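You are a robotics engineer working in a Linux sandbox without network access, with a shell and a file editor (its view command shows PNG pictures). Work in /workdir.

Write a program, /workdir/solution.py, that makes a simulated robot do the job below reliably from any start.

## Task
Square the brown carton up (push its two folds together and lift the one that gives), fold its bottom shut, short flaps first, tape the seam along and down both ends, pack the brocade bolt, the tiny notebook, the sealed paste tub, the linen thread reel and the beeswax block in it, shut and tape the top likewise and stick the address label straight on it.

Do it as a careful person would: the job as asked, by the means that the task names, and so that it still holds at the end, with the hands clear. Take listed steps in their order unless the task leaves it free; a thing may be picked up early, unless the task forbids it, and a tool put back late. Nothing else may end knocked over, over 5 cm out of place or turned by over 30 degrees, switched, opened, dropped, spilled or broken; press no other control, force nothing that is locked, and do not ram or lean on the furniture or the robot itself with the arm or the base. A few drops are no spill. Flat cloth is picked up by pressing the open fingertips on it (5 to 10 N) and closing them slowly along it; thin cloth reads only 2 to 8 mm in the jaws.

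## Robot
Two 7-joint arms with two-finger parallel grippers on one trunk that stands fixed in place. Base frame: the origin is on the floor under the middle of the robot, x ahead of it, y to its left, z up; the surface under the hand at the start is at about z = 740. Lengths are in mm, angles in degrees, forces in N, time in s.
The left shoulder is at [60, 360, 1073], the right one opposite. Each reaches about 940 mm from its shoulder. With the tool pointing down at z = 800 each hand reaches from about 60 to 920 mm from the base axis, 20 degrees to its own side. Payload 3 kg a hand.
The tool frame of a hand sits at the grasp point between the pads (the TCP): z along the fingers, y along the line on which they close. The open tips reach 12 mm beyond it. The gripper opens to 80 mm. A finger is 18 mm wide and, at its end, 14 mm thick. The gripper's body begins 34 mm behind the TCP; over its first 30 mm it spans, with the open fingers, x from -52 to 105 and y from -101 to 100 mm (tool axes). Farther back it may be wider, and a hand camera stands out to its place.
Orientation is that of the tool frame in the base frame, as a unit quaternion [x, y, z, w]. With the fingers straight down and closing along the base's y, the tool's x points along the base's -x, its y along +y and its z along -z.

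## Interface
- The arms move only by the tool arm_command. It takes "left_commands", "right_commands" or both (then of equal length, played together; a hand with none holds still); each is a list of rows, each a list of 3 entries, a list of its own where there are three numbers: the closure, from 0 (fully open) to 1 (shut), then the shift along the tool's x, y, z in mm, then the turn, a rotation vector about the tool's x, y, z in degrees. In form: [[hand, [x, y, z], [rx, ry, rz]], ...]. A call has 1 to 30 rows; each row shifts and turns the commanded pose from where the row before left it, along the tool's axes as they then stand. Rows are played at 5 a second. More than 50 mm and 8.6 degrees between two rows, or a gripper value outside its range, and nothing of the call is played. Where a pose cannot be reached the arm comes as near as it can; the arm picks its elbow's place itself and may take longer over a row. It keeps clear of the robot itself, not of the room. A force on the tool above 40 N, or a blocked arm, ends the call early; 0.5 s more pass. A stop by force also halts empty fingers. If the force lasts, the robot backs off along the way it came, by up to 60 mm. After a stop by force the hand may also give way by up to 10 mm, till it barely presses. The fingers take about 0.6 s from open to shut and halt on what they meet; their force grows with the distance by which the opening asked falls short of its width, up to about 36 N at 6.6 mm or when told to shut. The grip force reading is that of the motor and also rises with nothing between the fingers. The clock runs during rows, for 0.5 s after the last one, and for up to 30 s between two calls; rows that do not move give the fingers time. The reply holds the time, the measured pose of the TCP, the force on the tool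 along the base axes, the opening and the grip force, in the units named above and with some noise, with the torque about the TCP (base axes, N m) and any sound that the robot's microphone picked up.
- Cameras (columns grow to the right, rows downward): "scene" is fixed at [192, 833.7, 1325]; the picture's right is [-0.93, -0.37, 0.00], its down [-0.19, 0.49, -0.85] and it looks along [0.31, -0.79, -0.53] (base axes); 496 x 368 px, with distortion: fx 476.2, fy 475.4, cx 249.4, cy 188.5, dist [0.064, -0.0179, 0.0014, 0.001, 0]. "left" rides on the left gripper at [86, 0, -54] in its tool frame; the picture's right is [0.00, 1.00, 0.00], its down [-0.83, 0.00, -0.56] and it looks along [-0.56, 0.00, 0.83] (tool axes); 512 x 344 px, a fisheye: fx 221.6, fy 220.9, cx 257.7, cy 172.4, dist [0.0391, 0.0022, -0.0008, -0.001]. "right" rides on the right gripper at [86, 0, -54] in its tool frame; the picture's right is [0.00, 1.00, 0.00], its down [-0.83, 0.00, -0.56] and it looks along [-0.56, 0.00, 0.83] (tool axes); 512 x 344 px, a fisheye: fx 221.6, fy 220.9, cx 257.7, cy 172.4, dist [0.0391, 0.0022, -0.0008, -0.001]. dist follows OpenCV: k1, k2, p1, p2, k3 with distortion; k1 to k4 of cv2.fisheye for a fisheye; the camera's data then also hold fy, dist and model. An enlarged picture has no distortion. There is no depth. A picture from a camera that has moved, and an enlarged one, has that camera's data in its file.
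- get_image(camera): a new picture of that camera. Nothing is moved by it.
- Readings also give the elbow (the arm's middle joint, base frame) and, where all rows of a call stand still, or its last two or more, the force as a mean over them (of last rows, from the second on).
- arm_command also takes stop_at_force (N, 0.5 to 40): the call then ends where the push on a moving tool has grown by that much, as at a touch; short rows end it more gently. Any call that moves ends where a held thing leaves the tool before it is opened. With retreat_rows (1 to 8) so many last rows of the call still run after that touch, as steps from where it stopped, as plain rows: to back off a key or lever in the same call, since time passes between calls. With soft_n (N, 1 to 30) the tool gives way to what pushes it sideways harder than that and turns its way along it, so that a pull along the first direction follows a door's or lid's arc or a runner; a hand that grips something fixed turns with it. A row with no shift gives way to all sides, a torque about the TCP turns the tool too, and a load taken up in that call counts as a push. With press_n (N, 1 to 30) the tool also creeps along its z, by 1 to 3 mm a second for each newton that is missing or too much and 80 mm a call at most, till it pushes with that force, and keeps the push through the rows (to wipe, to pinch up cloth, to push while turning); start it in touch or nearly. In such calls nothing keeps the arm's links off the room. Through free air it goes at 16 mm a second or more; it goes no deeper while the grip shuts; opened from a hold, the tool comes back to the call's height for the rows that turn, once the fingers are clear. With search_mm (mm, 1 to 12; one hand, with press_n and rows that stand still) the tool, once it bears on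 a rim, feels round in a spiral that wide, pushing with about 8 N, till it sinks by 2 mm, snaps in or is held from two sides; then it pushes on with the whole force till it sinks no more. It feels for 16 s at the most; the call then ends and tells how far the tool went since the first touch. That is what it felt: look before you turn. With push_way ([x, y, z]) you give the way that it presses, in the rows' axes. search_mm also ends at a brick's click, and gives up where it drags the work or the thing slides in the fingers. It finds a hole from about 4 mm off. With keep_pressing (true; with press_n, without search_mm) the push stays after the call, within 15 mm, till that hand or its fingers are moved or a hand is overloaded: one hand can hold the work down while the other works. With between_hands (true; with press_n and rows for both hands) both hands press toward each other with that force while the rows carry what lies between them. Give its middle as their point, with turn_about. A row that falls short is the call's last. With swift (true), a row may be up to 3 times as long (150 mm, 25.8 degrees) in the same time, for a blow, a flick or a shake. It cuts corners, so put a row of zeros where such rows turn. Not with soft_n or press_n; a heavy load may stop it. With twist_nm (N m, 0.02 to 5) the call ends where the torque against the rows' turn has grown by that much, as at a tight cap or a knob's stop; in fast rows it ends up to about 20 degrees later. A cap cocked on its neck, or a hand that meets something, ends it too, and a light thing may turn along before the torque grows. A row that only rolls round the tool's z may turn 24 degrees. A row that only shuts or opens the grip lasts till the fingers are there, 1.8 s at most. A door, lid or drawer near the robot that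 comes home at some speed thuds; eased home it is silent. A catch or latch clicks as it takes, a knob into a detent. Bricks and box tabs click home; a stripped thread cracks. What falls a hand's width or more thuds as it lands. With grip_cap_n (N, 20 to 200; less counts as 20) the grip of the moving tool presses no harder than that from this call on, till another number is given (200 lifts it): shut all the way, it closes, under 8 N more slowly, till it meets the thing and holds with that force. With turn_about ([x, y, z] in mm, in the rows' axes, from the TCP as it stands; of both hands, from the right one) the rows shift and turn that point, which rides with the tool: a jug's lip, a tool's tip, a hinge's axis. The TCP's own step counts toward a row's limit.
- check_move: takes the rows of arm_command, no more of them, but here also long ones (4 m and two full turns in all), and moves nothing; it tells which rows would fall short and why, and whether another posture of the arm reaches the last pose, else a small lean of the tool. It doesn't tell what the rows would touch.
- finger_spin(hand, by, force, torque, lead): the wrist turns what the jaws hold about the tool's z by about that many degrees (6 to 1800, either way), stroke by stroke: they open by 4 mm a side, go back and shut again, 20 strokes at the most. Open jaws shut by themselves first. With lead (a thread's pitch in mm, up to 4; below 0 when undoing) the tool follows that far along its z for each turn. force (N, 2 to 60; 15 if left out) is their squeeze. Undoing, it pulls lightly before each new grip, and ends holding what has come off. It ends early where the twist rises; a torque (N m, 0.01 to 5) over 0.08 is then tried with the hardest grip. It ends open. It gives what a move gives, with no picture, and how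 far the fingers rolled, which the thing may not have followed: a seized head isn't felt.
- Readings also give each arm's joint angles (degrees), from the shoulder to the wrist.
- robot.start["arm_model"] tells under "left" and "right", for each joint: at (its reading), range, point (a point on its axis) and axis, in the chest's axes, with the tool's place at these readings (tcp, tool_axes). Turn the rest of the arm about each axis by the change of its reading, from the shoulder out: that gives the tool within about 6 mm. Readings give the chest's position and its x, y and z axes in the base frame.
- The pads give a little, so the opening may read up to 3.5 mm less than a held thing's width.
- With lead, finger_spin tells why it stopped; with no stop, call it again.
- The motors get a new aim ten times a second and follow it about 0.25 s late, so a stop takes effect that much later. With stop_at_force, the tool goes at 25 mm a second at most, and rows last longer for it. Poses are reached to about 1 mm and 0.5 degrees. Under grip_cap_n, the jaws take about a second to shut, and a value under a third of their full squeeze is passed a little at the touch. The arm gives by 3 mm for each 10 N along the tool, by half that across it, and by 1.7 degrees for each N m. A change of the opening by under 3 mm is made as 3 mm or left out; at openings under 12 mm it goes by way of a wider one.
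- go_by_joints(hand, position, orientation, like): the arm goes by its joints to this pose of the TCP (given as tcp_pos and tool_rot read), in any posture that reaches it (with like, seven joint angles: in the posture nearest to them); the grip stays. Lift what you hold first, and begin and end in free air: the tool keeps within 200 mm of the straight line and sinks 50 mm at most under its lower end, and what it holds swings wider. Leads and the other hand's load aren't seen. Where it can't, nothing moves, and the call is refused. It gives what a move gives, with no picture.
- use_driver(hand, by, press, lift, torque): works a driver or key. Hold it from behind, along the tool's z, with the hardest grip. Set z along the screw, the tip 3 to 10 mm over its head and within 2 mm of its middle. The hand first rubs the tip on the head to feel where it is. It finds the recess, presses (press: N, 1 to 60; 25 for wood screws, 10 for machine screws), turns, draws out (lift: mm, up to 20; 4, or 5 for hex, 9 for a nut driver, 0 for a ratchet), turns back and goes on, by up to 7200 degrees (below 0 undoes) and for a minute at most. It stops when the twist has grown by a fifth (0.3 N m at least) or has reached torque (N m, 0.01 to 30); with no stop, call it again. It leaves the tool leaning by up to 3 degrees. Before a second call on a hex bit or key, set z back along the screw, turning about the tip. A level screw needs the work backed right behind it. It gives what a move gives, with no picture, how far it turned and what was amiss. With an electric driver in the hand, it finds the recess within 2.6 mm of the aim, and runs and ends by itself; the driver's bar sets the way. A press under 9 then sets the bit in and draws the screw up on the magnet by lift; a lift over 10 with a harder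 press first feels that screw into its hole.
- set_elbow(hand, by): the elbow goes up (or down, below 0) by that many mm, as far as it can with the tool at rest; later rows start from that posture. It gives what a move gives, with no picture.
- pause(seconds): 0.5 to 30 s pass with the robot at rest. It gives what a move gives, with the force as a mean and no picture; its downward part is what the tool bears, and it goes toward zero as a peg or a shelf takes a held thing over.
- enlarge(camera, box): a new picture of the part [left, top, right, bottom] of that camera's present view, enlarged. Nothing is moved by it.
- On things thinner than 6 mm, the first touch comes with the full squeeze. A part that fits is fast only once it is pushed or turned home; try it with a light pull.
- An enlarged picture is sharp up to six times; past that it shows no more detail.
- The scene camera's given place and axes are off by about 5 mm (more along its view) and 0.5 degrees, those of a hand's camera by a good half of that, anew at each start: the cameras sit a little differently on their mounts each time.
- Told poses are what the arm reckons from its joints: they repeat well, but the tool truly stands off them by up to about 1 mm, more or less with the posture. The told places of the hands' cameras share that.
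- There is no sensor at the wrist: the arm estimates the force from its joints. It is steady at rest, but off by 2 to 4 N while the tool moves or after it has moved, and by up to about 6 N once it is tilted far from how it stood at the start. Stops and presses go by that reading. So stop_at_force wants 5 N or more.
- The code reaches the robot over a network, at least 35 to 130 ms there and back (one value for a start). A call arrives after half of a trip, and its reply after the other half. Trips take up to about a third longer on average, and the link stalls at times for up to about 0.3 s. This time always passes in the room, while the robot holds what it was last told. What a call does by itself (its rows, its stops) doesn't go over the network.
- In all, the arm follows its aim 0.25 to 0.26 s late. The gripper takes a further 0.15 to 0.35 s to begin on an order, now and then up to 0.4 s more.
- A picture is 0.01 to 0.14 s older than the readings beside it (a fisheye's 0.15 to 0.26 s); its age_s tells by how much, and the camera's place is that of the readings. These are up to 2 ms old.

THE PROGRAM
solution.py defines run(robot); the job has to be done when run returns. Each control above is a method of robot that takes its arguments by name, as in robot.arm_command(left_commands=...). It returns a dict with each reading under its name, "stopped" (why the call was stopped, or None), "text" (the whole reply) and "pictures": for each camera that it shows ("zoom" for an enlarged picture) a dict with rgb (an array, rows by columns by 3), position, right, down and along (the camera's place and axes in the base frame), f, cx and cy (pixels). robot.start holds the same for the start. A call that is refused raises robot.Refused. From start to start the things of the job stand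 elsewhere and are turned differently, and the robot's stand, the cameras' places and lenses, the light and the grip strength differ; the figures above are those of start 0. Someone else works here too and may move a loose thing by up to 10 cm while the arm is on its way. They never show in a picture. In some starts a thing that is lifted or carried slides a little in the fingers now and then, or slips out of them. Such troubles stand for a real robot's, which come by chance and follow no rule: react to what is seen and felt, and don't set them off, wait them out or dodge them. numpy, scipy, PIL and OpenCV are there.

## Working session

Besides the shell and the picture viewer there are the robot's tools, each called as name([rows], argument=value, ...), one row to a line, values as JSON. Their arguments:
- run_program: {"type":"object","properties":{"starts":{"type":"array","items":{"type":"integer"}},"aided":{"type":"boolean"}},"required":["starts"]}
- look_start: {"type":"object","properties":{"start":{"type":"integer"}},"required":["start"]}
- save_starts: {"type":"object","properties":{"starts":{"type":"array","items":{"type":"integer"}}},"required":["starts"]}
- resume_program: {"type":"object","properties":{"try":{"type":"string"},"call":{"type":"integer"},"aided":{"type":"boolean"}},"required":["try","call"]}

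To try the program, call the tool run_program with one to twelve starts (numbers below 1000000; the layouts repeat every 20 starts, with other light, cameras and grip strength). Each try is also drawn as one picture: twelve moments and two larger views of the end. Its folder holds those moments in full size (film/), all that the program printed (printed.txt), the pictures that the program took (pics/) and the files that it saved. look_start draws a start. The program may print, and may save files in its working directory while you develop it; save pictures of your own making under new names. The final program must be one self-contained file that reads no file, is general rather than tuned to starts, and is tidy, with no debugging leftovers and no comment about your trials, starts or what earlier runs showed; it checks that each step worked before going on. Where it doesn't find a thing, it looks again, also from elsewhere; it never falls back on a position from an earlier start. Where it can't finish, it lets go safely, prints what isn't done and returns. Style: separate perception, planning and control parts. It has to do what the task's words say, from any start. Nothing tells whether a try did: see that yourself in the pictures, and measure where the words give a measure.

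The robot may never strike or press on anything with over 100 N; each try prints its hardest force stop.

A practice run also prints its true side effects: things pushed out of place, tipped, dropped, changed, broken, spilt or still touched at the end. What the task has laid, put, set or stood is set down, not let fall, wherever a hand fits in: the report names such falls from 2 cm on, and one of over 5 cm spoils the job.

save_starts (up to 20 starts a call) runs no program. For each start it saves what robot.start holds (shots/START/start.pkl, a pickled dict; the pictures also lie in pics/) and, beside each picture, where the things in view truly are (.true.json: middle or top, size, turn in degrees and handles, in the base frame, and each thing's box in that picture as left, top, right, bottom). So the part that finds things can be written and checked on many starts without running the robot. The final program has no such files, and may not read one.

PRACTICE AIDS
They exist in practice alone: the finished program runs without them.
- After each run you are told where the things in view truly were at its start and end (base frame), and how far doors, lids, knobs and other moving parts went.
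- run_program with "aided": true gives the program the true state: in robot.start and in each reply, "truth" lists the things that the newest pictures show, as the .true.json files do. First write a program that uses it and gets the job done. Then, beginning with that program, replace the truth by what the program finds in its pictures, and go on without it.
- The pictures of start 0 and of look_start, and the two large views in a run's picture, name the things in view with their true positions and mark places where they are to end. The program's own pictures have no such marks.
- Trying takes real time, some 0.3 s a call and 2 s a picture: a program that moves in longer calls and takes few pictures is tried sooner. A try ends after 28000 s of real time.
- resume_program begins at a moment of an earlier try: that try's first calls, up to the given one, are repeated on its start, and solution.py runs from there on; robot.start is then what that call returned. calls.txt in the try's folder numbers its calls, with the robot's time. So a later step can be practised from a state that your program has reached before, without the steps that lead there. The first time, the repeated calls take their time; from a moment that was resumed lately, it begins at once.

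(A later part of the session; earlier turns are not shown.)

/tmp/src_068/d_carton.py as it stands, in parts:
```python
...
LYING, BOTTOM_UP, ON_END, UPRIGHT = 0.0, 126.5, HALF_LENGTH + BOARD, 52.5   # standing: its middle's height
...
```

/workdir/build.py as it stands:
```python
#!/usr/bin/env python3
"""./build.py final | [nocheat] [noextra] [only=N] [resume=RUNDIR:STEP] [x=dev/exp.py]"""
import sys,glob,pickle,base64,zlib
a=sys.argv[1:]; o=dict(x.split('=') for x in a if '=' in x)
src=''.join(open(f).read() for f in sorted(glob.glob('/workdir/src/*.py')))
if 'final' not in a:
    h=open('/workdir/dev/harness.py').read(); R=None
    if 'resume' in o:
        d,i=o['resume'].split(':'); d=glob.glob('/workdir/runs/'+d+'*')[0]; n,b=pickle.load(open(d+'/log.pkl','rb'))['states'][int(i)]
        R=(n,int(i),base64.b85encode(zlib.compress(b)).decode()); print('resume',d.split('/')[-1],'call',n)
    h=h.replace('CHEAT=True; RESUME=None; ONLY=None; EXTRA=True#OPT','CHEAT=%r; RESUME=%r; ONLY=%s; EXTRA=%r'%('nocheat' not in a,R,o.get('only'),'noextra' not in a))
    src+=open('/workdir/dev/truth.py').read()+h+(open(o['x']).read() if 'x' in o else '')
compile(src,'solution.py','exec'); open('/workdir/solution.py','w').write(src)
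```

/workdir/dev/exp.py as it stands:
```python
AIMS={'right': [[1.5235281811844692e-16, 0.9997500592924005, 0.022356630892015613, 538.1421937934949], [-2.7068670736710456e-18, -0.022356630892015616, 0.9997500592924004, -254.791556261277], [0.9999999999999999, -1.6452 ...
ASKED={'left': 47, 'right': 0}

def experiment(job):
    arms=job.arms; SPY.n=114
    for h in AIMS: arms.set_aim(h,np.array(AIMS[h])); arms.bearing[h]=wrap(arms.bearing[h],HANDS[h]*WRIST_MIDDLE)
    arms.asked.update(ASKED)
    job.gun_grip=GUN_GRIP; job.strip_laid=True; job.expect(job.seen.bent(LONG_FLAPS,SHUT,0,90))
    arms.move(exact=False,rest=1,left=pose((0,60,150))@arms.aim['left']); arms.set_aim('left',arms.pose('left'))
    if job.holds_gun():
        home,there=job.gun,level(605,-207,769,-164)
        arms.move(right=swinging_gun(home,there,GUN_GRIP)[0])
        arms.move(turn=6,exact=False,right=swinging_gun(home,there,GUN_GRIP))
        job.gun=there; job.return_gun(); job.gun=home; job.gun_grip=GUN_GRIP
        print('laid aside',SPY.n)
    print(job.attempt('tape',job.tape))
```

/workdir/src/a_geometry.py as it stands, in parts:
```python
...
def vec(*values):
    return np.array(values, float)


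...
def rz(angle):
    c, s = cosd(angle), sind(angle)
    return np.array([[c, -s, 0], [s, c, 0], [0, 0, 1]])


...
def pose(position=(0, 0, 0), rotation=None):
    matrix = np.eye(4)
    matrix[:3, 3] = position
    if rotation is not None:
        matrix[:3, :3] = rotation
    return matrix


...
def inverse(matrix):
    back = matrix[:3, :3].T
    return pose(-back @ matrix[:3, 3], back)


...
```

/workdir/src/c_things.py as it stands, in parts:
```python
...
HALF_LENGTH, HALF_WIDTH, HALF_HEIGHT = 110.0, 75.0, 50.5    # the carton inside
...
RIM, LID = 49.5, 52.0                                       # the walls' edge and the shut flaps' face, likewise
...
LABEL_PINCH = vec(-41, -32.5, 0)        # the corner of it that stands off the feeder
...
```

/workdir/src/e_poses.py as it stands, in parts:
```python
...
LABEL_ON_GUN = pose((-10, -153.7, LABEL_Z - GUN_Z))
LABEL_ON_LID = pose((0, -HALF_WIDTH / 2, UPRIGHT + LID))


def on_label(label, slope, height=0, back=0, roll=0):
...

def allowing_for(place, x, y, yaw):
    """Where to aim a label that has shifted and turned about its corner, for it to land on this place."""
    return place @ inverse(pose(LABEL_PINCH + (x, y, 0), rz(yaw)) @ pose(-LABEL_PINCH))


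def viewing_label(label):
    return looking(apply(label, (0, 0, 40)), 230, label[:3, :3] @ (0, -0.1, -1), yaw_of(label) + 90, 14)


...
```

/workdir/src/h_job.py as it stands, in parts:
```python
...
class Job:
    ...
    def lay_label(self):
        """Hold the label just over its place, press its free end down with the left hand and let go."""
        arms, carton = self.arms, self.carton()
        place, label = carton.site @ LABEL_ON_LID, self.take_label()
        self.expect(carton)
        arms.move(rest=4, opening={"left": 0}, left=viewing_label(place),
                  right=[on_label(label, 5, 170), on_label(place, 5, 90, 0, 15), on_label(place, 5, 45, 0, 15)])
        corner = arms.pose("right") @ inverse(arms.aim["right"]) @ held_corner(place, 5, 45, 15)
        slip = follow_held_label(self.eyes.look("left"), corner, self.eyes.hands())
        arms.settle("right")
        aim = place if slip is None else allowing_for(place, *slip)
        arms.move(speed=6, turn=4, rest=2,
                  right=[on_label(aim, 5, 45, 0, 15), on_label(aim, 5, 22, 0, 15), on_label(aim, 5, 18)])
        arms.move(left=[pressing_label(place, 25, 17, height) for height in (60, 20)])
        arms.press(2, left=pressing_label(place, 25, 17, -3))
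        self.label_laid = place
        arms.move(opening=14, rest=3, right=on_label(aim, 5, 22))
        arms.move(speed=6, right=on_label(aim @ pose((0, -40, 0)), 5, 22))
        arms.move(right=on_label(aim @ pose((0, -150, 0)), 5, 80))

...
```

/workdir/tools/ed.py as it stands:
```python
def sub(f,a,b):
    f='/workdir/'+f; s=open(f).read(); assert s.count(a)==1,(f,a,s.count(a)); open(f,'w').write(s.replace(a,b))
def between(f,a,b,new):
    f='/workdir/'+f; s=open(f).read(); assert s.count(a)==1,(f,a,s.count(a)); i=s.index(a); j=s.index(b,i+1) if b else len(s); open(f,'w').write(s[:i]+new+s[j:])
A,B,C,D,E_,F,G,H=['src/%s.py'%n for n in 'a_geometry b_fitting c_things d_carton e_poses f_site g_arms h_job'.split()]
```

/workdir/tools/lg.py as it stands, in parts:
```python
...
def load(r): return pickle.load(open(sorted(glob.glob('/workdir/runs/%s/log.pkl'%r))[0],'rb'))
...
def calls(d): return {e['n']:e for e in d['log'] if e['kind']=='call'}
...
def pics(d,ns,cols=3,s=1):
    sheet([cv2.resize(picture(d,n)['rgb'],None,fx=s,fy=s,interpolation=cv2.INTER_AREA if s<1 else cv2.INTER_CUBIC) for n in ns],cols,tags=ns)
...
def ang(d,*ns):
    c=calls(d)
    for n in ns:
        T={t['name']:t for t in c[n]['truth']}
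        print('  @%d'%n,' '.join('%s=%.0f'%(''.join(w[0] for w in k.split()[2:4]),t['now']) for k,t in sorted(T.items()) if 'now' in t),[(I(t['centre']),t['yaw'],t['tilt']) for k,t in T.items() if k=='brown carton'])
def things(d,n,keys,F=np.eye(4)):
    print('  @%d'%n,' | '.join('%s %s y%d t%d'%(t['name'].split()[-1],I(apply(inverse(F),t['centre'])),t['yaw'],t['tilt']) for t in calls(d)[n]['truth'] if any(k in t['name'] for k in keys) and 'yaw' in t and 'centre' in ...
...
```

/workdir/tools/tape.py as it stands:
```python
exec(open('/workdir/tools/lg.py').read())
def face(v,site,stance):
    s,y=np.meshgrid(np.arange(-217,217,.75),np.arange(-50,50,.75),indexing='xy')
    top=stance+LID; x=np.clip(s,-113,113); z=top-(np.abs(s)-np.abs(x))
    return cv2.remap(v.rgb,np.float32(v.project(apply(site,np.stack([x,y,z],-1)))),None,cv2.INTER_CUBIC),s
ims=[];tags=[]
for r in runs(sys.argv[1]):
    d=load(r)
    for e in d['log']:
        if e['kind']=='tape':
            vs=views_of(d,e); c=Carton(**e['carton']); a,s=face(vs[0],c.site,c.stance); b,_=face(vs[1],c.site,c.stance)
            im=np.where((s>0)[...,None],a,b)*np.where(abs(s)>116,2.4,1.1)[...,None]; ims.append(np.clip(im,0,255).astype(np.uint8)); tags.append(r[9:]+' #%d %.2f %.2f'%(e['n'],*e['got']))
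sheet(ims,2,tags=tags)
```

```bash
cd /workdir; rm -rf /tmp/src_078; cp -r src /tmp/src_078; python3 tools/labellog.py '07[08]_*'; cat tools/labellog.py; python3 tools/tape.py '078_*'
```

```text
070_start224  #337 [-2.   1.   0.5] y1.4 t0 site moved 0.4 -0.9 [('0 1 0', -0.1), ('0 1 0', 0.3)]
070_start225  #301 [-1.8 -1.3  0.5] y1.0 t0 site moved 0.2 -0.9 [('0 1 0', 0.0), ('1 0 0', 0.6)]
070_start232  #329 [-3.5 -0.4  0.5] y0.4 t0 site moved 0.8 -0.4 [('-1 1 0', 0.1), ('0 0 0', -0.3)]
070_start233  #300 [-2.1 -1.9  0.5] y2.2 t0 site moved 0.6 -0.7 [('1 -1 0', 0.2), ('2 0 0', 0.9)]
070_start234  #319 [-2.6 -1.1  0.5] y1.4 t0 site moved 0.6 -0.7 [('0 0 0', 0.2), ('0 -2 0', -0.5)]
078_start232  #300 [-4.1 -1.9  0.5] y1.7 t0 site moved 0.7 -0.0 [('-1 1 0', -0.0), ('0 0 0', 0.1)]
078_start237  #300 [-3.4 -1.5  0.5] y2.5 t0 site moved 0.8 -0.8 [('0 -1 0', -0.6), ('1 -2 0', -0.1)]
078_start238  #293 [-2.5 -1.7  0.5] y3.7 t0 site moved 1.2 -0.8 [('-1 1 0', -0.7), ('0 -1 0', 0.1)]
078_start239  #325 [-1.8 -1.1  0.5] y0.4 t0 site moved 0.7 0.1 [('0 2 0', -0.5), ('1 1 0', 0.2)]
078_start240  #292 [-3.  -2.5  0.5] y3.0 t0 site moved 0.2 -1.5 [('-1 0 0', -0.0), ('0 -1 0', -0.2)]
078_start242  #293 [-2.9 -1.7  0.5] y1.8 t0 site moved 1.1 -0.7 [('-1 1 0', -0.2), ('0 0 0', -0.1)]
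078_start246  #307 [-0.7 -2.5  0.5] y3.5 t0 site moved 0.4 -1.3 [('-2 0 0', -0.0), ('0 0 0', -0.4)]
078_start256  #312 [-1.3 -1.   0.5] y1.3 t0 site moved 0.8 -0.9 [('-1 1 0', 0.1), ('-1 0 0', 0.8)]
exec(open('/workdir/tools/lg.py').read())
for r in runs(sys.argv[1]):
    d=load(r)
    if 16 not in d['states']: continue
    a=d['states'][16][0]; g=Carton(**state(d,16)['job']['guesses'][0][2]); C=calls(d); o=r+' '
    for n,e in C.items():
        if n>a and e['name'] in('get_image',):
            t=[t for t in e['truth'] if t['name']=='address label']; tc=true_carton(e['truth'],[g]); site=tc[1].site if tc and tc[0]<4 else g.site
            if t and t[0]['centre'][2]>830: L='%s y%.1f t%.0f'%(np.round(apply(inverse(site@LABEL_ON_LID),t[0]['centre']),1),wrap(t[0]['yaw']+90-yaw_of(site),0,180),t[0]['tilt']); last='#%d %s site moved %.1f %.1f'%(n,L,norm(site[:2,3]-g.site[:2,3]),yaw_of(site)-yaw_of(g.site))
    th=[e for e in d['log'] if e['kind']=='thing' and e['name']=='address label']
    print(o,last,[None if e['got'] is None or not e['true'] else (I(e['got'][:3,3]-e['true']['centre']),round(wrap(yaw_of(e['got'])-e['true']['yaw']-90,0,180),1)) for e in th])
```

View /tmp/m.png

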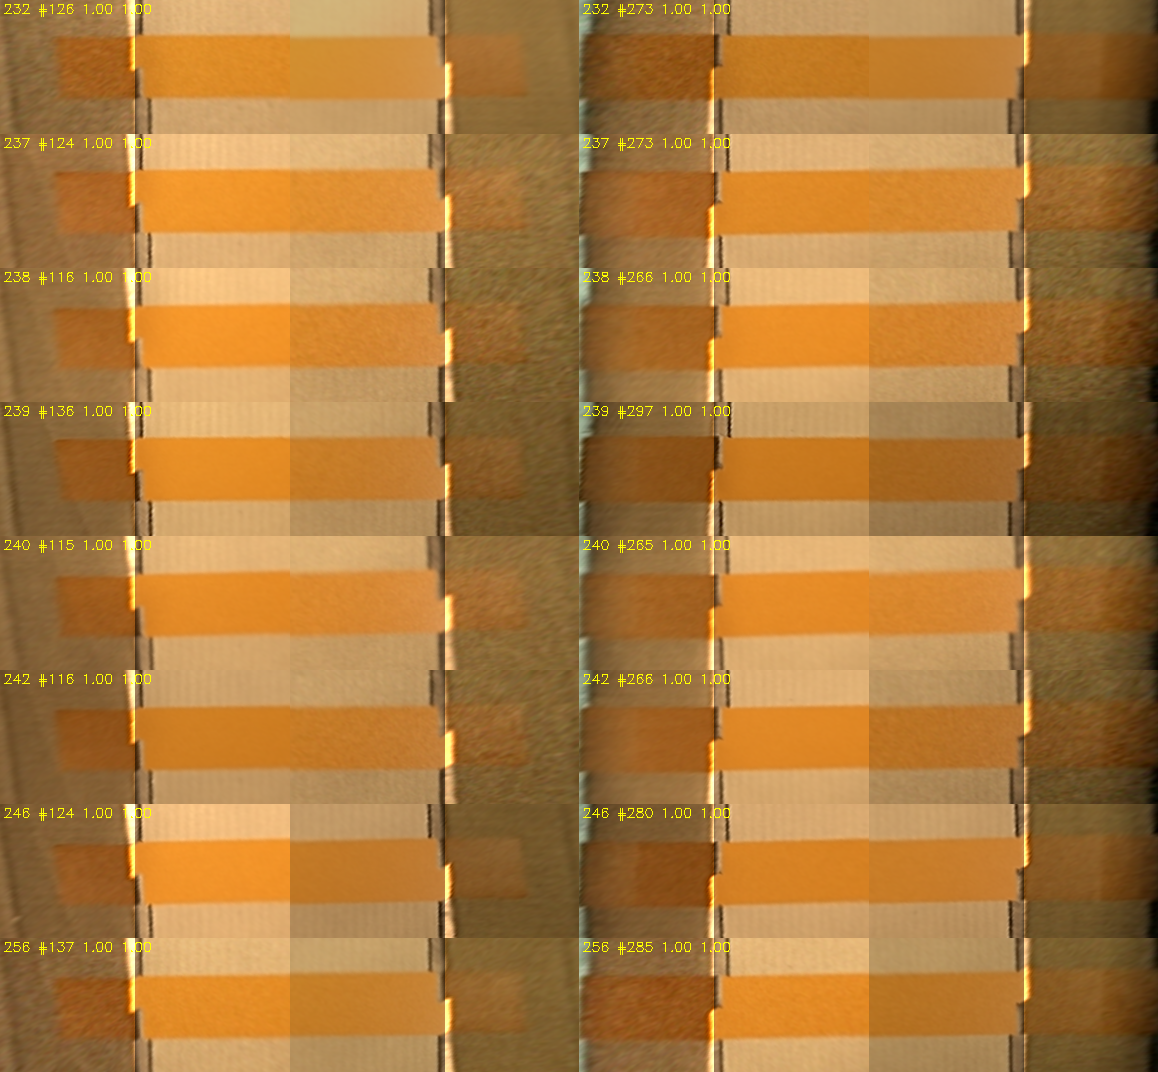

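```bash
cd /workdir; sed -n '/^# The label/,$p' src/c_things.py | head -90; grep -n "LABEL" src/c_things.py | head -5
```

```text
71:LABEL_Z = 821.0                         # the label on its feeder
72:LABEL_HALF = (50.0, 38.0)
73:LABEL_PINCH = vec(-41, -32.5, 0)        # the corner of it that stands off the feeder
120:    return [(block(-LABEL_HALF[0], LABEL_HALF[0], -LABEL_HALF[1], LABEL_HALF[1], -0.2, 0.2, 5.0), frame)]
131:    x, y, yaw, score = top.scan(whiteness(top.rgb), oblong(*LABEL_HALF), 64, yaw + np.arange(-45, 46, 3), 6, 1)[0]
```

```bash
cd /workdir; python3 tools/lg.py 078_start239 28 44; cat > /tmp/t.py <<'E'
exec(open('tools/lg.py').read())
d=load('078_start239')
ang(d,*[n for n,e in calls(d).items() if 25<n<48 and e['name']=='get_image'])
E
python3 /tmp/t.py
```

```text
#30 t58 |L 510 222 753 e(0 -1 0;0) F(0 1 -1) o0.0 |R 441 -165 758 e(0 0 0;0) F(0 -1 -1) o0.0 
#31 t62 |L 510 219 753 e(1 3 0;0) F(4 9 0) o0.0 |R 447 -131 846 e(0 -2 2;0) F(-1 -10 3) o0.0 
#32 t64 |L 510 219 753 e(0 -1 0;0) F(2 -1 0) o0.0 |R 440 -168 784 e(0 -1 0;0) F(-1 -1 -1) o0.0 
#33 t67 |L 512 228 754 e(1 0 -1;0) F(-1 0 1) o0.0 |R 449 -119 854 e(0 -1 0;0) F(1 -1 -1) o79.7 
#34 t69 |L 510 220 754 e(0 1 -1;0) F(0 0 0) o0.0 |R 449 -119 782 e(0 0 0;0) F(-1 1 0) o79.7 
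#35 t76 |L 501 167 758 e(1 3 -1;0) F(2 6 -6) o0.0 |R 455 -94 888 e(1 -2 4;1) F(-1 -7 8) o80.1 
#36 t78 |L 501 170 760 e(-10 -56 -6;21) F(2 2 0) o0.0 |R 458 -73 894 e(-12 -73 -1;0) F(-2 -3 0) o80.1 
    withdraw
#38 t80 |R 457 -80 1060 e(0 0 0;0) F(0 0 -1) o79.7 
#39 t84 |L 503 181 1059 e(0 0 -1;0) F(2 1 -1) o0.0 
#40 t87 |L 589 237 1140 e(0 -2 -1;1) F(0 -1 -2) o0.0 |R 385 -52 1142 e(0 0 0;1) F(0 -2 0) o79.7 
#43 t92 |L 590 237 1140 F(1 -1 -2) o0.0 |R 385 -52 1142 F(0 -1 0) o79.7 
#44 t96 |L 501 173 905 e(0 0 0;0) F(1 -2 -1) o0.0 |R 428 -167 948 e(0 0 0;0) F(-2 -1 0) o79.7 
  @26 bb=0 bt=0 bw=178 fb=0 ft=0 lb=0 lt=0 lw=2 [('488 100 742', -100.0, 0)]
  @28 bb=0 bt=0 bw=178 ft=0 lb=0 lt=0 lw=2 [('488 100 742', -100.0, 0)]
  @29 bw=178 lb=0 lt=0 lw=2 rb=-0 rt=-0 rw=2 [('488 100 742', -100.0, 0)]
  @37 bb=0 bt=0 bw=109 ft=0 lb=0 lt=0 lw=71 rb=-0 rt=-0 rw=71 [('473 48 742', -102.0, 0)]
  @41 bb=0 bt=0 bw=161 lb=0 lt=0 lw=19 rb=-0 rw=19 [('474 47 742', -102.0, 0)]
  @42 bb=0 bt=0 bw=161 lb=0 lt=0 lw=19 rb=-0 rw=19 [('474 47 742', -102.0, 0)]
```

```bash
cd /workdir; sed -n 60,296p src/c_things.py
```

```text
        trim = trims(values)
        return [view.told @ trim[hand] for view, hand in zip(views, hands)]

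    found = fit(views, lying_carton, [*carton] + [0] * 6 * len(names),
                [20, 20, 10, 0] + [3, 3, 3, 0.4, 0.4, 0.4] * len(names), (8, 5, 3, 2, 2, 1.5),
                brown=True, cameras=cameras)
    return trims(found.values), replace(found, values=found.values[:4])


BOARD_Z = TABLE_Z + 6                   # top of the boards that the goods and the gun lie on
GUN_Z = 775.0                           # middle of the gun as it lies
LABEL_Z = 821.0                         # the label on its feeder
LABEL_HALF = (50.0, 38.0)
LABEL_PINCH = vec(-41, -32.5, 0)        # the corner of it that stands off the feeder
GUN_SHAPES = ((block(-153, -23, -29, -7, -15, 15), pose()),
              (drum(53.5, -24, 24), pose((35, 9, 0))),
              (drum(12, -26, 26), pose((141, -50.5, 0))))
HANDLE_OUTLINE = block(-153, -16, -29, -7, 0, 11, 2.0)      # its edges are rounded
HANDLE_GRIP = vec(-32, -18, 0)
GUN_BOARD, FEEDER = oblong(170, 145, 1, -75.5), oblong(72, 59, 12, -154)    # around the gun in its place


def level(x, y, z, yaw):
    return pose((x, y, z), rz(yaw))


def gun_parts(frame):
    return [(shape, frame @ place) for shape, place in GUN_SHAPES]


def red_like(rgb):
    return np.clip((-greenness(rgb) - 0.22) * 10, 0, 1)


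def find_gun(views, middle=(650, -330), reach=(400, 380)):
    """The frame of the tape gun as it lies (x from its handle to its roller), or None."""
    top = TopView(views, GUN_Z + 20, middle, reach)
    core, handle = disc(37, 35, 9), oblong(65, 11, -88, -18)
    x, y, yaw, score = top.scan(red_like(top.rgb), lambda a, b: np.minimum(core(a, b), handle(a, b)), 160,
                                np.arange(-180, 180, 4))[0]
    found = fit(views, lambda v: gun_parts(level(*v)), (x, y, GUN_Z, yaw), (10, 10, 0, 6), (6, 4, 3, 2, 2))
    return level(*found.values) if score > 0.25 and found.support > 0.4 else None


def follow_handle(views, gun):
    """The gun's frame from a close view of its handle, or None. The place along the handle is not told."""
    def moved(x, y, z, pitch, yaw):
        return gun @ pose(HANDLE_GRIP + (x, y, z), from_rotvec((0, pitch, yaw))) @ pose(-HANDLE_GRIP)

    def parts(values):
        return [(HANDLE_OUTLINE, moved(*values))]

    reds = [view.showing(red_like) for view in views]
    rough = max((fit(reds, parts, (0, 0, sunk, pitch, 0), (0, 5, 15, 20, 5), (20, 10, 5))
                 for sunk, pitch in ((0, 0), (-6, 0), (-4, 12), (-4, -12))), key=lambda trial: trial.support)
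    found = fit(views, parts, rough.values, (12, 5, 15, 20, 5), (10, 7, 4, 3))
    return moved(0, *found.values[1:]) if found.support > 0.6 else None


def label_parts(frame):
    return [(block(-LABEL_HALF[0], LABEL_HALF[0], -LABEL_HALF[1], LABEL_HALF[1], -0.2, 0.2, 5.0), frame)]


def whiteness(rgb):
    return np.log(rgb.min(-1) + 10)


def find_label(views, near, reach=170):
    """The frame of the label (x along its length) in the plane of the frame `near`, or None."""
    height, yaw = near[2, 3], yaw_of(near)
    top = TopView(views, height, near[:2, 3], (reach, reach), 2.0)
    x, y, yaw, score = top.scan(whiteness(top.rgb), oblong(*LABEL_HALF), 64, yaw + np.arange(-45, 46, 3), 6, 1)[0]
    found = fit(views, lambda v: label_parts(level(*v)), (x, y, height, yaw), (8, 8, 0, 5), (5, 3, 2, 2))
    return level(*found.values) if score > 0.3 and found.support > 0.6 else None


def follow_held_label(views, pinch, hiding):
    """The shift and turn (x, y, yaw) of the label in the fingers, or None. It droops from its corner at `pinch`."""
    half_length, half_width = LABEL_HALF
    strip = block(0, half_length * 0.4, -half_width, half_width, -0.2, 0.2, 5.0)

    def parts(values):
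        x, y, yaw, droop, pitch, slope = values
        frame = pinch @ pose((x, y, 0), rz(yaw) @ ry(pitch) @ rx(slope)) @ pose(-LABEL_PINCH - (half_length, 0, 0))
        strips = []
        for share in (0.53, 0.3, 0.13, 0.04, 0):
            strips.append((strip, frame))
            frame = frame @ pose((half_length * 0.4, 0, 0), ry(share * droop))
        return strips

    whites = [view.showing(lambda rgb: whiteness(rgb) - 4) for view in views]
    spread = (4, 4, 6, 15, 5, 3)
    rough = max((fit(whites, parts, (0, 0, yaw, droop, 0, 0), spread, (14, 8, 4), hiding)
                 for yaw in (-10, 0, 10) for droop in (15, 35)), key=lambda trial: trial.support)
    found = fit(views, parts, rough.values, spread, (4, 3, 2), hiding)
    return found.values[:3] if found.support > 0.6 else None


@dataclass(frozen=True)
class Good:
    """A thing to be packed, in one of the ways that it can lie."""
    name: str
    size: tuple             # along its x, y and z
    shape: Prism            # the part of it that has a clear outline from above
    look: object            # colours -> values that are about 1 on this good's top and 0 around it
    least: float            # the merit below which a match is taken for something else
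    pattern: float = 13     # half the width of the marks on its top that `look` leaves out
    band: float = 0         # half the width of a paper band around its middle

    @property
    def round(self):
        return self.size[0] == self.size[1]

    def outline(self, x, y):
        length, width, _ = self.size
        return disc(length / 2)(x, y) if self.round else oblong(length / 2, width / 2)(x, y)

    def coloured(self, x, y):
        return np.maximum(self.outline(x, y), self.band - np.abs(x)) if self.band else self.outline(x, y)

    def fit(self, views, frame):
        """Its frame, fitted from this one, and the share of its outline that the views bear out."""
        spread = (0.5 if self.band else 6, 6, 0, 0 if self.round else 8)
        found = fit(views, lambda v: [(self.shape, frame @ level(*v))], np.zeros(4), spread, (5, 4, 3, 2, 2))
        return frame @ level(*found.values), found.support


def bolt_like(rgb):
    return np.clip(-np.log(rgb[..., 2] / 100 + 0.05) - 0.4, 0, 1) * (brownness(rgb) > -0.03)


def notebook_like(rgb):
    return np.clip(-brownness(rgb) / 0.12 - 0.2, 0, 1)


def tub_like(rgb):
    return np.clip(np.log(rgb[..., 1] / 100 + 0.1), -0.3, 0.8) * (brownness(rgb) < 0.11) + np.clip(
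        (greenness(rgb) - 0.08) * 10, 0, 1)


def reel_like(rgb):
    return np.clip(np.log(rgb[..., 0] / 100 + 0.1) + 1, 0, 2) * likeness(rgb, -0.09, 0.21, 0.1, 0.11)


def wax_like(rgb):
    return np.clip((brownness(rgb) - 0.25) * 10, 0, 1) * (greenness(rgb) > -0.22)


BOLT = Good("brocade bolt", (150, 46, 24), block(-74, 74, -22.5, 22.5, -4, 5, 4.0), bolt_like, 0.14, 9, 10.5)
NOTEBOOK = Good("tiny notebook", (78, 54, 18), block(-38.5, 38.5, -26.5, 26.5, -9, 9, 4.0), notebook_like, 0.35)
TUB = Good("sealed paste tub", (48, 48, 38), drum(19.5, 18.5, 19, 3.0), tub_like, 0.3)
REEL = Good("linen thread reel", (36, 36, 38), drum(18, 17.5, 19, 3.0), reel_like, 0.37, 0)
WAX = Good("beeswax block", (50, 34, 20), block(-24.5, 24.5, -16.5, 16.5, 9, 9.5, 4.0), wax_like, 0.35)
GOODS = (NOTEBOOK, WAX, TUB, BOLT, REEL)        # the plainest to see come first
TOPPLED = (Good(WAX.name, (50, 20, 34), block(-24.5, 24.5, -9.5, 9.5, -17, 17, 4.0), wax_like, 0.15),
           Good(TUB.name, (46, 46, 38), drum(23, -19, 19, 3.0), tub_like, 0.2),
           Good(TUB.name, (38, 48, 48), block(-19, 19, -23, 23, -6, 10, 4.0), tub_like, 0.1),
           Good(REEL.name, (37, 36, 36), block(-16, 16, -16, 16, 2, 8, 3.0), red_like, 0.08, 0))


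def find_good(views, good, middle, reach, others=(), floor=BOARD_Z):
    """The frame at the middle of a good that lies within `reach` of `middle`, or None."""
    length, width, height = good.size
    views = [view.evened(vec(*middle, floor)) for view in views]
    top = TopView(views, floor + height, middle, (reach, reach), 2.0)
    yaws = [0] if good.round else np.arange(-90, 90, 4)
    feature = top.morph(good.look(top.rgb) * top.seen, cv2.MORPH_CLOSE, good.pattern)
    feature = top.morph(feature, cv2.MORPH_TOPHAT, width / 2 + 12)
    best, merit = None, good.least
    for x, y, yaw, score in top.scan(feature, good.coloured, math.hypot(length, width) / 2, yaws, 7, 5):
        if score > 0.25 and all(norm(other[:2, 3] - (x, y)) > 28 for other in others):
            frame, support = good.fit(views, level(x, y, floor + height / 2, yaw))
            if score * support ** 2 > merit:
                best, merit = frame, score * support ** 2
    return best


def follow_good(views, good, frame, board, others):
    """The frame of a good from a close view over where it was last seen, or None."""
    floor = frame[2, 3] - good.size[2] / 2
    found = find_good(views, good, frame[:2, 3], 120, others, floor)
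    frame = frame if found is None else found
    if floor < BOARD_Z + 1:
        x, y, _ = apply(inverse(board), frame[:3, 3])
        floor = BOARD_Z if oblong(*GOODS_BOARD_HALF)(x, y) < 0 else TABLE_Z
    frame = level(*frame[:2, 3], floor + good.size[2] / 2, yaw_of(frame))
    frame, support = good.fit([view.evened(frame[:3, 3]) for view in views], frame)
    return frame if found is not None or support > 0.65 else None


def find_goods(views, place, wanted=GOODS, reach=260):
    """The frames of the wanted goods that lie around this place and at its height."""
    frames = {}
    for good in wanted:
        if all(other.name != good.name for other in frames):
            frame = find_good(views, good, place[:2, 3], reach, frames.values(), place[2, 3])
            if frame is not None:
                frames[good] = frame
    return frames


@dataclass
class Table:
    front: float        # x of its front edge
    across: np.ndarray  # values of y, and for each the x at which the leaflet or the wall begins
    back: np.ndarray

    def open_to(self, y):
        return np.interp(y, self.across, self.back)


def find_table(views):
    top = TopView(views, TABLE_Z, (700, 0), (540, 480))
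    green = top.morph(top.seen & (greenness(top.rgb) > 0.027), cv2.MORPH_OPEN, 10) > 0
    if green.any(0).mean() < 0.6:
        return None
    x, y = top.points[:, 0, 0], top.points[0, :, 1]
    front = float(np.percentile(x[green.argmax(0)][green.any(0)], 30))
    back = np.where(green, x[:, None], 0).max(0)
    back = np.where(back > front + 380, back, x[-1])
    return Table(front, y, minimum_filter1d(median_filter(back, 15), 15))


GOODS_BOARD_HALF = (170.0, 110.0)


def find_goods_board(views):
    """The frame on top of the goods' board, with x along its length, or None."""
    top = TopView(views, BOARD_Z, (650, 350), (420, 360), 4.0)
    wood = np.clip((0.02 - greenness(top.rgb)) * 14, 0, 1) * (1 - card_like(top.rgb))
    x, y, yaw, score = top.scan(wood, oblong(*GOODS_BOARD_HALF), 205, np.arange(-90, 90, 3), 12)[0]
    half_x, half_y = GOODS_BOARD_HALF
    found = fit(views, lambda v: [(block(-half_x, half_x, -half_y, half_y, -6, 0), level(*v))],
                (x, y, BOARD_Z, yaw), (10, 10, 0, 5), (5, 3, 2), brown=True)
    return level(*found.values) if score > 0.25 else None
```

```bash
cd /workdir; cat > /tmp/e.py <<'E'
exec(open('tools/ed.py').read())
sub(E_,'''LABEL_ON_LID = pose((0, -HALF_WIDTH / 2, UPRIGHT + LID))
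''','''LABEL_ON_LID = pose((0, -HALF_WIDTH / 2, UPRIGHT + LID))
LABEL_SETTLING = vec(-1.3, -1.4, 1.9)   # its shift and turn about the corner as its droop flattens out
''')
between(E_,'def allowing_for','def viewing_label','''def allowing_for(place, slip):
    """Where to aim a label that has shifted and turned about its corner, for it to land on this place."""
    x, y, yaw = slip + LABEL_SETTLING
    return place @ inverse(pose(LABEL_PINCH + (x, y, 0), rz(yaw)) @ pose(-LABEL_PINCH))


''')
sub(H,'allowing_for(place, *slip)','allowing_for(place, slip)')
E
python3 /tmp/e.py; python3 tools/lg.py 078_start246 192 206 l | cut -c1-100; cat > /tmp/t.py <<'E'
exec(open('tools/lg.py').read())
d=load('078_start246')
ns=[n for n,e in calls(d).items() if 190<n<204 and e['name']=='get_image']
for n in ns: things(d,n,['wax'])
pics(d,ns[:4]+[81,82],3,0.8)
E
python3 /tmp/t.py
```

```text
#192 t486 |L 483 101 817 e(-1 0 0;0) F(0 0 1) o42.6 
#193 t489 |L 483 102 1010 e(0 1 0;0) F(0 0 0) o42.6 
    STEP 13 pack the beeswax block
#195 t493 |L 529 370 796 e(1 0 -1;0) F(0 0 0) o75.5 
    beeswax block off [ -6  13   0 -86]
    follow beeswax block [-6.  12.8  0. ]
#197 t499 |L 576 426 1010 e(0 0 0;0) F(0 0 0) o75.5 
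#199 t506 |L 559 328 796 e(0 0 -1;0) F(-1 -1 2) o75.5 
#201 t509 |L 560 329 762 e(0 0 0;0) F(0 0 0) o75.5 
#202 t511 |L 560 329 762 e(0 0 0;0) F(0 0 0) o50.7 
#203 t516 |L 479 35 956 e(-1 0 0;0) F(1 0 0) o50.7 
#205 t519 |L 480 35 858 e(-1 0 0;0) F(0 -1 -1) o50.7 
#206 t521 |L 480 36 806 e(0 0 0;0) F(0 0 1) o50.6 
  @196 block 559 327 756 y-14 t0
  @198 block 559 327 756 y-14 t0
  @200 block 559 327 756 y-14 t0Traceback (most recent call last):
  File "/tmp/t.py", line 5, in <module>
    pics(d,ns[:4]+[81,82],3,0.8)
    ~~~~^^^^^^^^^^^^^^^^^^^^^^^^
  File "<string>", line 30, in pics
  File "<string>", line 10, in picture
IndexError: list index out of range
```

View /tmp/m.png

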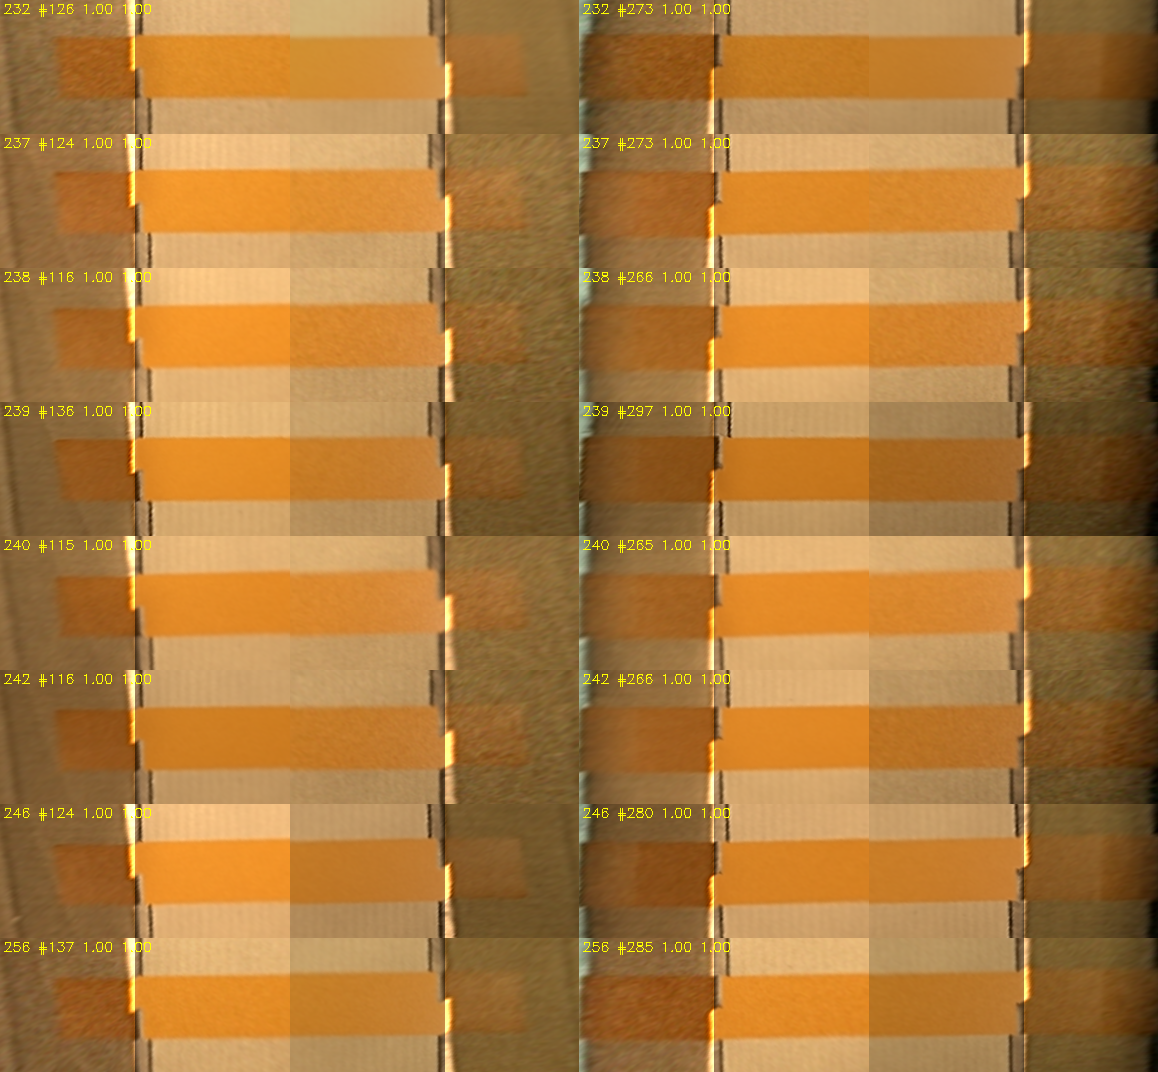

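```bash
cd /workdir; cat src/a_geometry.py | head -40; cat src/d_carton.py; sed -n 1,58p src/c_things.py; cat build.py; awk 'length>120{print FILENAME": "FNR}' src/*.py; python3 -m pyflakes --version; python3 -m pycodestyle --version
```

```text
"""Square up a flat carton, tape its bottom, pack five goods, tape its top and label it.

The file has four parts:
  geometry    vectors, rotations and poses (4 x 4 matrices; mm and degrees)
  perception  shape models of the things, fitted to the edges in the hand cameras' pictures
  planning    where the carton is to stand, and the hand poses of each step
  control     arm motions, and the steps of the job with their checks
"""
import copy
import math
from contextlib import suppress
from dataclasses import dataclass, field, replace
from functools import lru_cache, partial
from itertools import product

import cv2
import numpy as np
from scipy.ndimage import median_filter, minimum_filter1d
from scipy.spatial.transform import Rotation

# =============================================================================
# Geometry
# =============================================================================


def vec(*values):
    return np.array(values, float)


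def norm(v):
    return float(np.linalg.norm(v))


def unit(v):
    v = np.asarray(v, float)
    return v / (np.linalg.norm(v, axis=-1, keepdims=True) + 1e-12)


def sind(angle):
    return math.sin(math.radians(angle))
# =============================================================================
# Perception: following the carton through its states
# =============================================================================

HAND_SHAPES = (block(-33, 33, -103, 103, -108, -32), drum(55, -330, -108), block(-11, 11, -56, 56, -34, 14),
               block(20, 112, -18, 18, -100, -44))
SHUT = 90.0
LYING, BOTTOM_UP, ON_END, UPRIGHT = 0.0, 126.5, HALF_LENGTH + BOARD, 52.5   # standing: its middle's height
SHEAR, LONG_FLAPS, SHORT_FLAPS = 3, (4, 6), (5, 7)                          # places among a carton's values


@dataclass
class Carton:
    """The carton lying as a tube, or standing on its top flaps, on an end wall or on its bottom.

    The values are x, y, yaw, the shear angle, and the angles of the upper (on end: the far) flaps.
    `loose` maps the place of each angle that is not known well to the values it may have.
    """
    stance: float
    values: np.ndarray
    loose: dict = field(default_factory=dict)

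    @property
    def site(self):
        return level(self.values[0], self.values[1], TABLE_Z, self.values[2])

    @property
    def shear(self):
        return self.values[SHEAR]

    @property
    def middle(self):
        if self.stance == LYING:
            return apply(self.site, (HALF_WIDTH * cosd(self.shear), 0, HALF_WIDTH * sind(self.shear)))
        return apply(self.site, (0, 0, self.stance))

    def flaps(self, places):
        return self.values[list(places)]

    def parts(self, values):
        if self.stance == LYING:
            return lying_carton(values)
        x, y, yaw, shear = values[:4]
        frame = level(x, y, TABLE_Z + self.stance, yaw)
        if self.stance == ON_END:
            frame = frame @ turned(rx(90 - shear) @ ry(90))
        return carton_parts(frame, shear, np.full(4, SHUT if self.stance == UPRIGHT else 0.0), values[4:])

    def moved(self, site, stance=None):
        values = vec(site[0, 3], site[1, 3], yaw_of(site), *self.values[3:])
        return Carton(self.stance if stance is None else stance, values, self.loose)

    def bent(self, places, angle, lowest=None, highest=None):
        """The carton with these angles changed; with a range given, they may be anywhere in it."""
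        values, loose = self.values.copy(), dict(self.loose)
        values[list(places)] = angle
        if lowest is not None:
            loose.update({place: np.arange(lowest, highest + 1, 5.0) for place in places})
        return Carton(self.stance, values, loose)


def evidence(views, parts, hiding, only=None):
    """How much the pictures speak for the model's edges (or for those of the parts `only`)."""
    total = 0.0
    for view in views:
        edges = Edges(view, parts, hiding)
        offset, strength = edges.search(view.project(edges.points(parts)), 4, brown=True)
        vote = np.minimum(strength / 0.15, 1) * np.exp(-(offset / 2.5) ** 2) - np.where(edges.outer, 0.5, 0.3)
        total += vote.sum() if only is None else vote[np.isin(edges.part, only)].sum()
    return total


def likely_places(views, model, values, hiding, count=3):
    """The model's values, shifted and turned to where its outline best parts card from surroundings."""
    shifts = np.mgrid[-132:133:6, -132:133:6, 0:1].reshape(3, -1).T
    cards = [cv2.GaussianBlur(card_like(view.smooth), (0, 0), 1.5) for view in views]
    ranked = []
    for turn in range(-36, 37, 6):
        trial = np.array(values, float)
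        trial[2] += turn
        parts, score = model(trial), np.zeros(len(shifts))
        for view, card in zip(views, cards):
            edges = Edges(view, parts, hiding)
            points, outward = edges.points(parts)[edges.outer][::2], edges.outward[edges.outer][::2]
            if len(points):
                pixels = view.project(points + shifts[:, None])
                inside, outside = (cv2.remap(card, np.float32(pixels + outward * k), None, cv2.INTER_LINEAR)
                                   for k in (-4, 4))
                score += ((inside - outside) * view.shows(pixels)).sum(1)
        trial[:2] += shifts[score.argmax(), :2]
        ranked.append((score.max(), trial))
    return [trial for _, trial in sorted(ranked, key=lambda item: -item[0])[:count]]


def follow_carton(views, guesses, hiding=(), enough=0.62):
    """The carton and its fit, beginning at each guess, and searching around them if it is not there."""
    def settle(guess, values):
        spread = vec(15, 15, 8, 2, *[0 if guess.stance == LYING else 3] * 4)
        spread[list(guess.loose)] = 10
        values = fit(views, guess.parts, values, spread, (9, 6, 4), hiding, brown=True).values
        for _ in range(2):
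            for place, angles in guess.loose.items():
                trials = [np.concatenate([values[:place], [angle], values[place + 1:]]) for angle in angles]
                only = None if place == SHEAR else [3 * (place - 4) + 1]
                values = max(trials, key=lambda trial: evidence(views, guess.parts(trial), hiding, only))
            found = fit(views, guess.parts, values, spread, (6, 4, 3, 2, 2), hiding, brown=True)
            values = found.values
        return Carton(guess.stance, found.values), found

    results = []
    for guess in guesses:
        results.append(settle(guess, guess.values))
        if results[-1][1].support >= enough:
            return results[-1]
    results += [settle(guess, place) for guess in guesses
                for place in likely_places(views, guess.parts, guess.values, hiding)]
    return max(results, key=lambda result: result[1].support * min(result[1].count, 100))



def tape_cover(views, carton):
    """The shares of the seam, and of the first 40 mm down the two ends, that are seen to be taped."""
    def taped(x, drop):
        middle = apply(carton.site, (x, 0, carton.stance + LID - drop))
        normal, along = carton.site[:3, [0, 2] if drop else [2, 0]].T
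        normal = normal * (np.sign(x) if drop else 1)
        view = max(views, key=lambda v: normal @ (v.pose[:3, 3] - middle) / norm(v.pose[:3, 3] - middle) ** 3)

        def redness(y):
            a, b = np.mgrid[-4:5:2, y - 7:y + 8:2][..., None]
            return -greenness(view.colours(view.project(middle + a * along + b * carton.site[:3, 1])).mean((0, 1)))

        return redness(0) - max(redness(-39), redness(39)) > 0.018

    return (np.mean([taped(x, 0) for x in range(-100, 101, 20)]),
            np.mean([taped(end * OUTER_LENGTH, drop) for end in (1, -1) for drop in (16, 33)]))

# =============================================================================
# Perception: the things of the job
# =============================================================================

HALF_LENGTH, HALF_WIDTH, HALF_HEIGHT = 110.0, 75.0, 50.5    # the carton inside
BOARD, FLAP = 3.0, 75.0                                     # its card's thickness, its flaps' length
LONG_HINGE, SHORT_HINGE = 51.5, 47.5                        # the flaps' hinges, from the walls' middle
RIM, LID = 49.5, 52.0                                       # the walls' edge and the shut flaps' face, likewise
OUTER_LENGTH, OUTER_WIDTH = HALF_LENGTH + BOARD, HALF_WIDTH + BOARD


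def card_like(rgb):
    return likeness(rgb, -0.1, 0.225, 0.045, 0.055)


def carton_parts(frame, shear, bottom, top):
    """The carton's walls and flaps. `frame` is at its middle, x along its length, z toward its top.

    `shear` is the angle between the wall at -y and the end walls. `bottom` and `top` each hold the
    angles, inward from straight, of the flaps at -y, +x, +y and -x.
    """
    run = vec(cosd(shear), sind(shear), 0) * HALF_WIDTH
    length = vec(HALF_LENGTH, 0, 0)
    parts = []
    for i, (middle, yaw) in enumerate(((-run, 0), (length, shear), (run, 180), (-length, shear + 180))):
        half, hinge = (HALF_WIDTH, SHORT_HINGE) if i % 2 else (HALF_LENGTH, LONG_HINGE)
        wall = frame @ pose(middle, rz(yaw))
        parts.append((block(-half, half, -BOARD, 0, -HALF_HEIGHT, HALF_HEIGHT), wall))
        flap = block(BOARD - half, half - BOARD, -BOARD / 2, BOARD / 2, 0, FLAP)
        parts.append((flap, wall @ pose((0, -BOARD / 2, hinge), rx(-top[i]))))
        parts.append((flap, wall @ pose((0, -BOARD / 2, -hinge), ry(180) @ rx(-bottom[i]))))
    return parts


def lying_carton(values):
    """The carton as a tube on its front wall, from that wall's x, y and yaw and the shear angle."""
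    x, y, yaw, shear = values[:4]
    middle = pose((x, y, TABLE_Z), rz(yaw)) @ pose((HALF_WIDTH * cosd(shear), 0, BOARD + HALF_WIDTH * sind(shear)))
    return carton_parts(middle @ turned(rx(90)), shear, np.zeros(4), np.zeros(4))


def find_flat_carton(views):
    """Fit of lying_carton to the flat carton, wherever it lies, or None."""
    top = TopView(views, TABLE_Z + 8, cell=4.0)
    x, y, yaw, score = top.scan(card_like(top.rgb), oblong(185, 125, 75), 290, np.arange(-150, -29, 3), 16, 1)[0]
    if score < 0.3:
        return None
    return fit(views, lying_carton, (x, y, yaw, 2), (20, 20, 10, 0), (8, 5, 3, 2), brown=True)


def trim_cameras(views, hands, carton):
    """Where each hand's camera truly sits on its mount, from several views of the flat carton."""
    names = sorted(set(hands))

    def trims(values):
        return {name: pose(values[4 + 6 * i:7 + 6 * i], from_rotvec(values[7 + 6 * i:10 + 6 * i]))
                for i, name in enumerate(names)}

#!/usr/bin/env python3
"""./build.py final | [nocheat] [noextra] [only=N] [resume=RUNDIR:STEP] [x=dev/exp.py]"""
import sys,glob,pickle,base64,zlib
a=sys.argv[1:]; o=dict(x.split('=') for x in a if '=' in x)
src=''.join(open(f).read() for f in sorted(glob.glob('/workdir/src/*.py')))
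if 'final' not in a:
    h=open('/workdir/dev/harness.py').read(); R=None
    if 'resume' in o:
        d,i=o['resume'].split(':'); d=glob.glob('/workdir/runs/'+d+'*')[0]; n,b=pickle.load(open(d+'/log.pkl','rb'))['states'][int(i)]
        R=(n,int(i),base64.b85encode(zlib.compress(b)).decode()); print('resume',d.split('/')[-1],'call',n)
    h=h.replace('CHEAT=True; RESUME=None; ONLY=None; EXTRA=True#OPT','CHEAT=%r; RESUME=%r; ONLY=%s; EXTRA=%r'%('nocheat' not in a,R,o.get('only'),'noextra' not in a))
    src+=open('/workdir/dev/truth.py').read()+h+(open(o['x']).read() if 'x' in o else '')
compile(src,'solution.py','exec'); open('/workdir/solution.py','w').write(src)
src/b_fitting.py: 288
src/h_job.py: 402
python3.13: No module named pyflakes
python3.13: No module named pycodestyle
```

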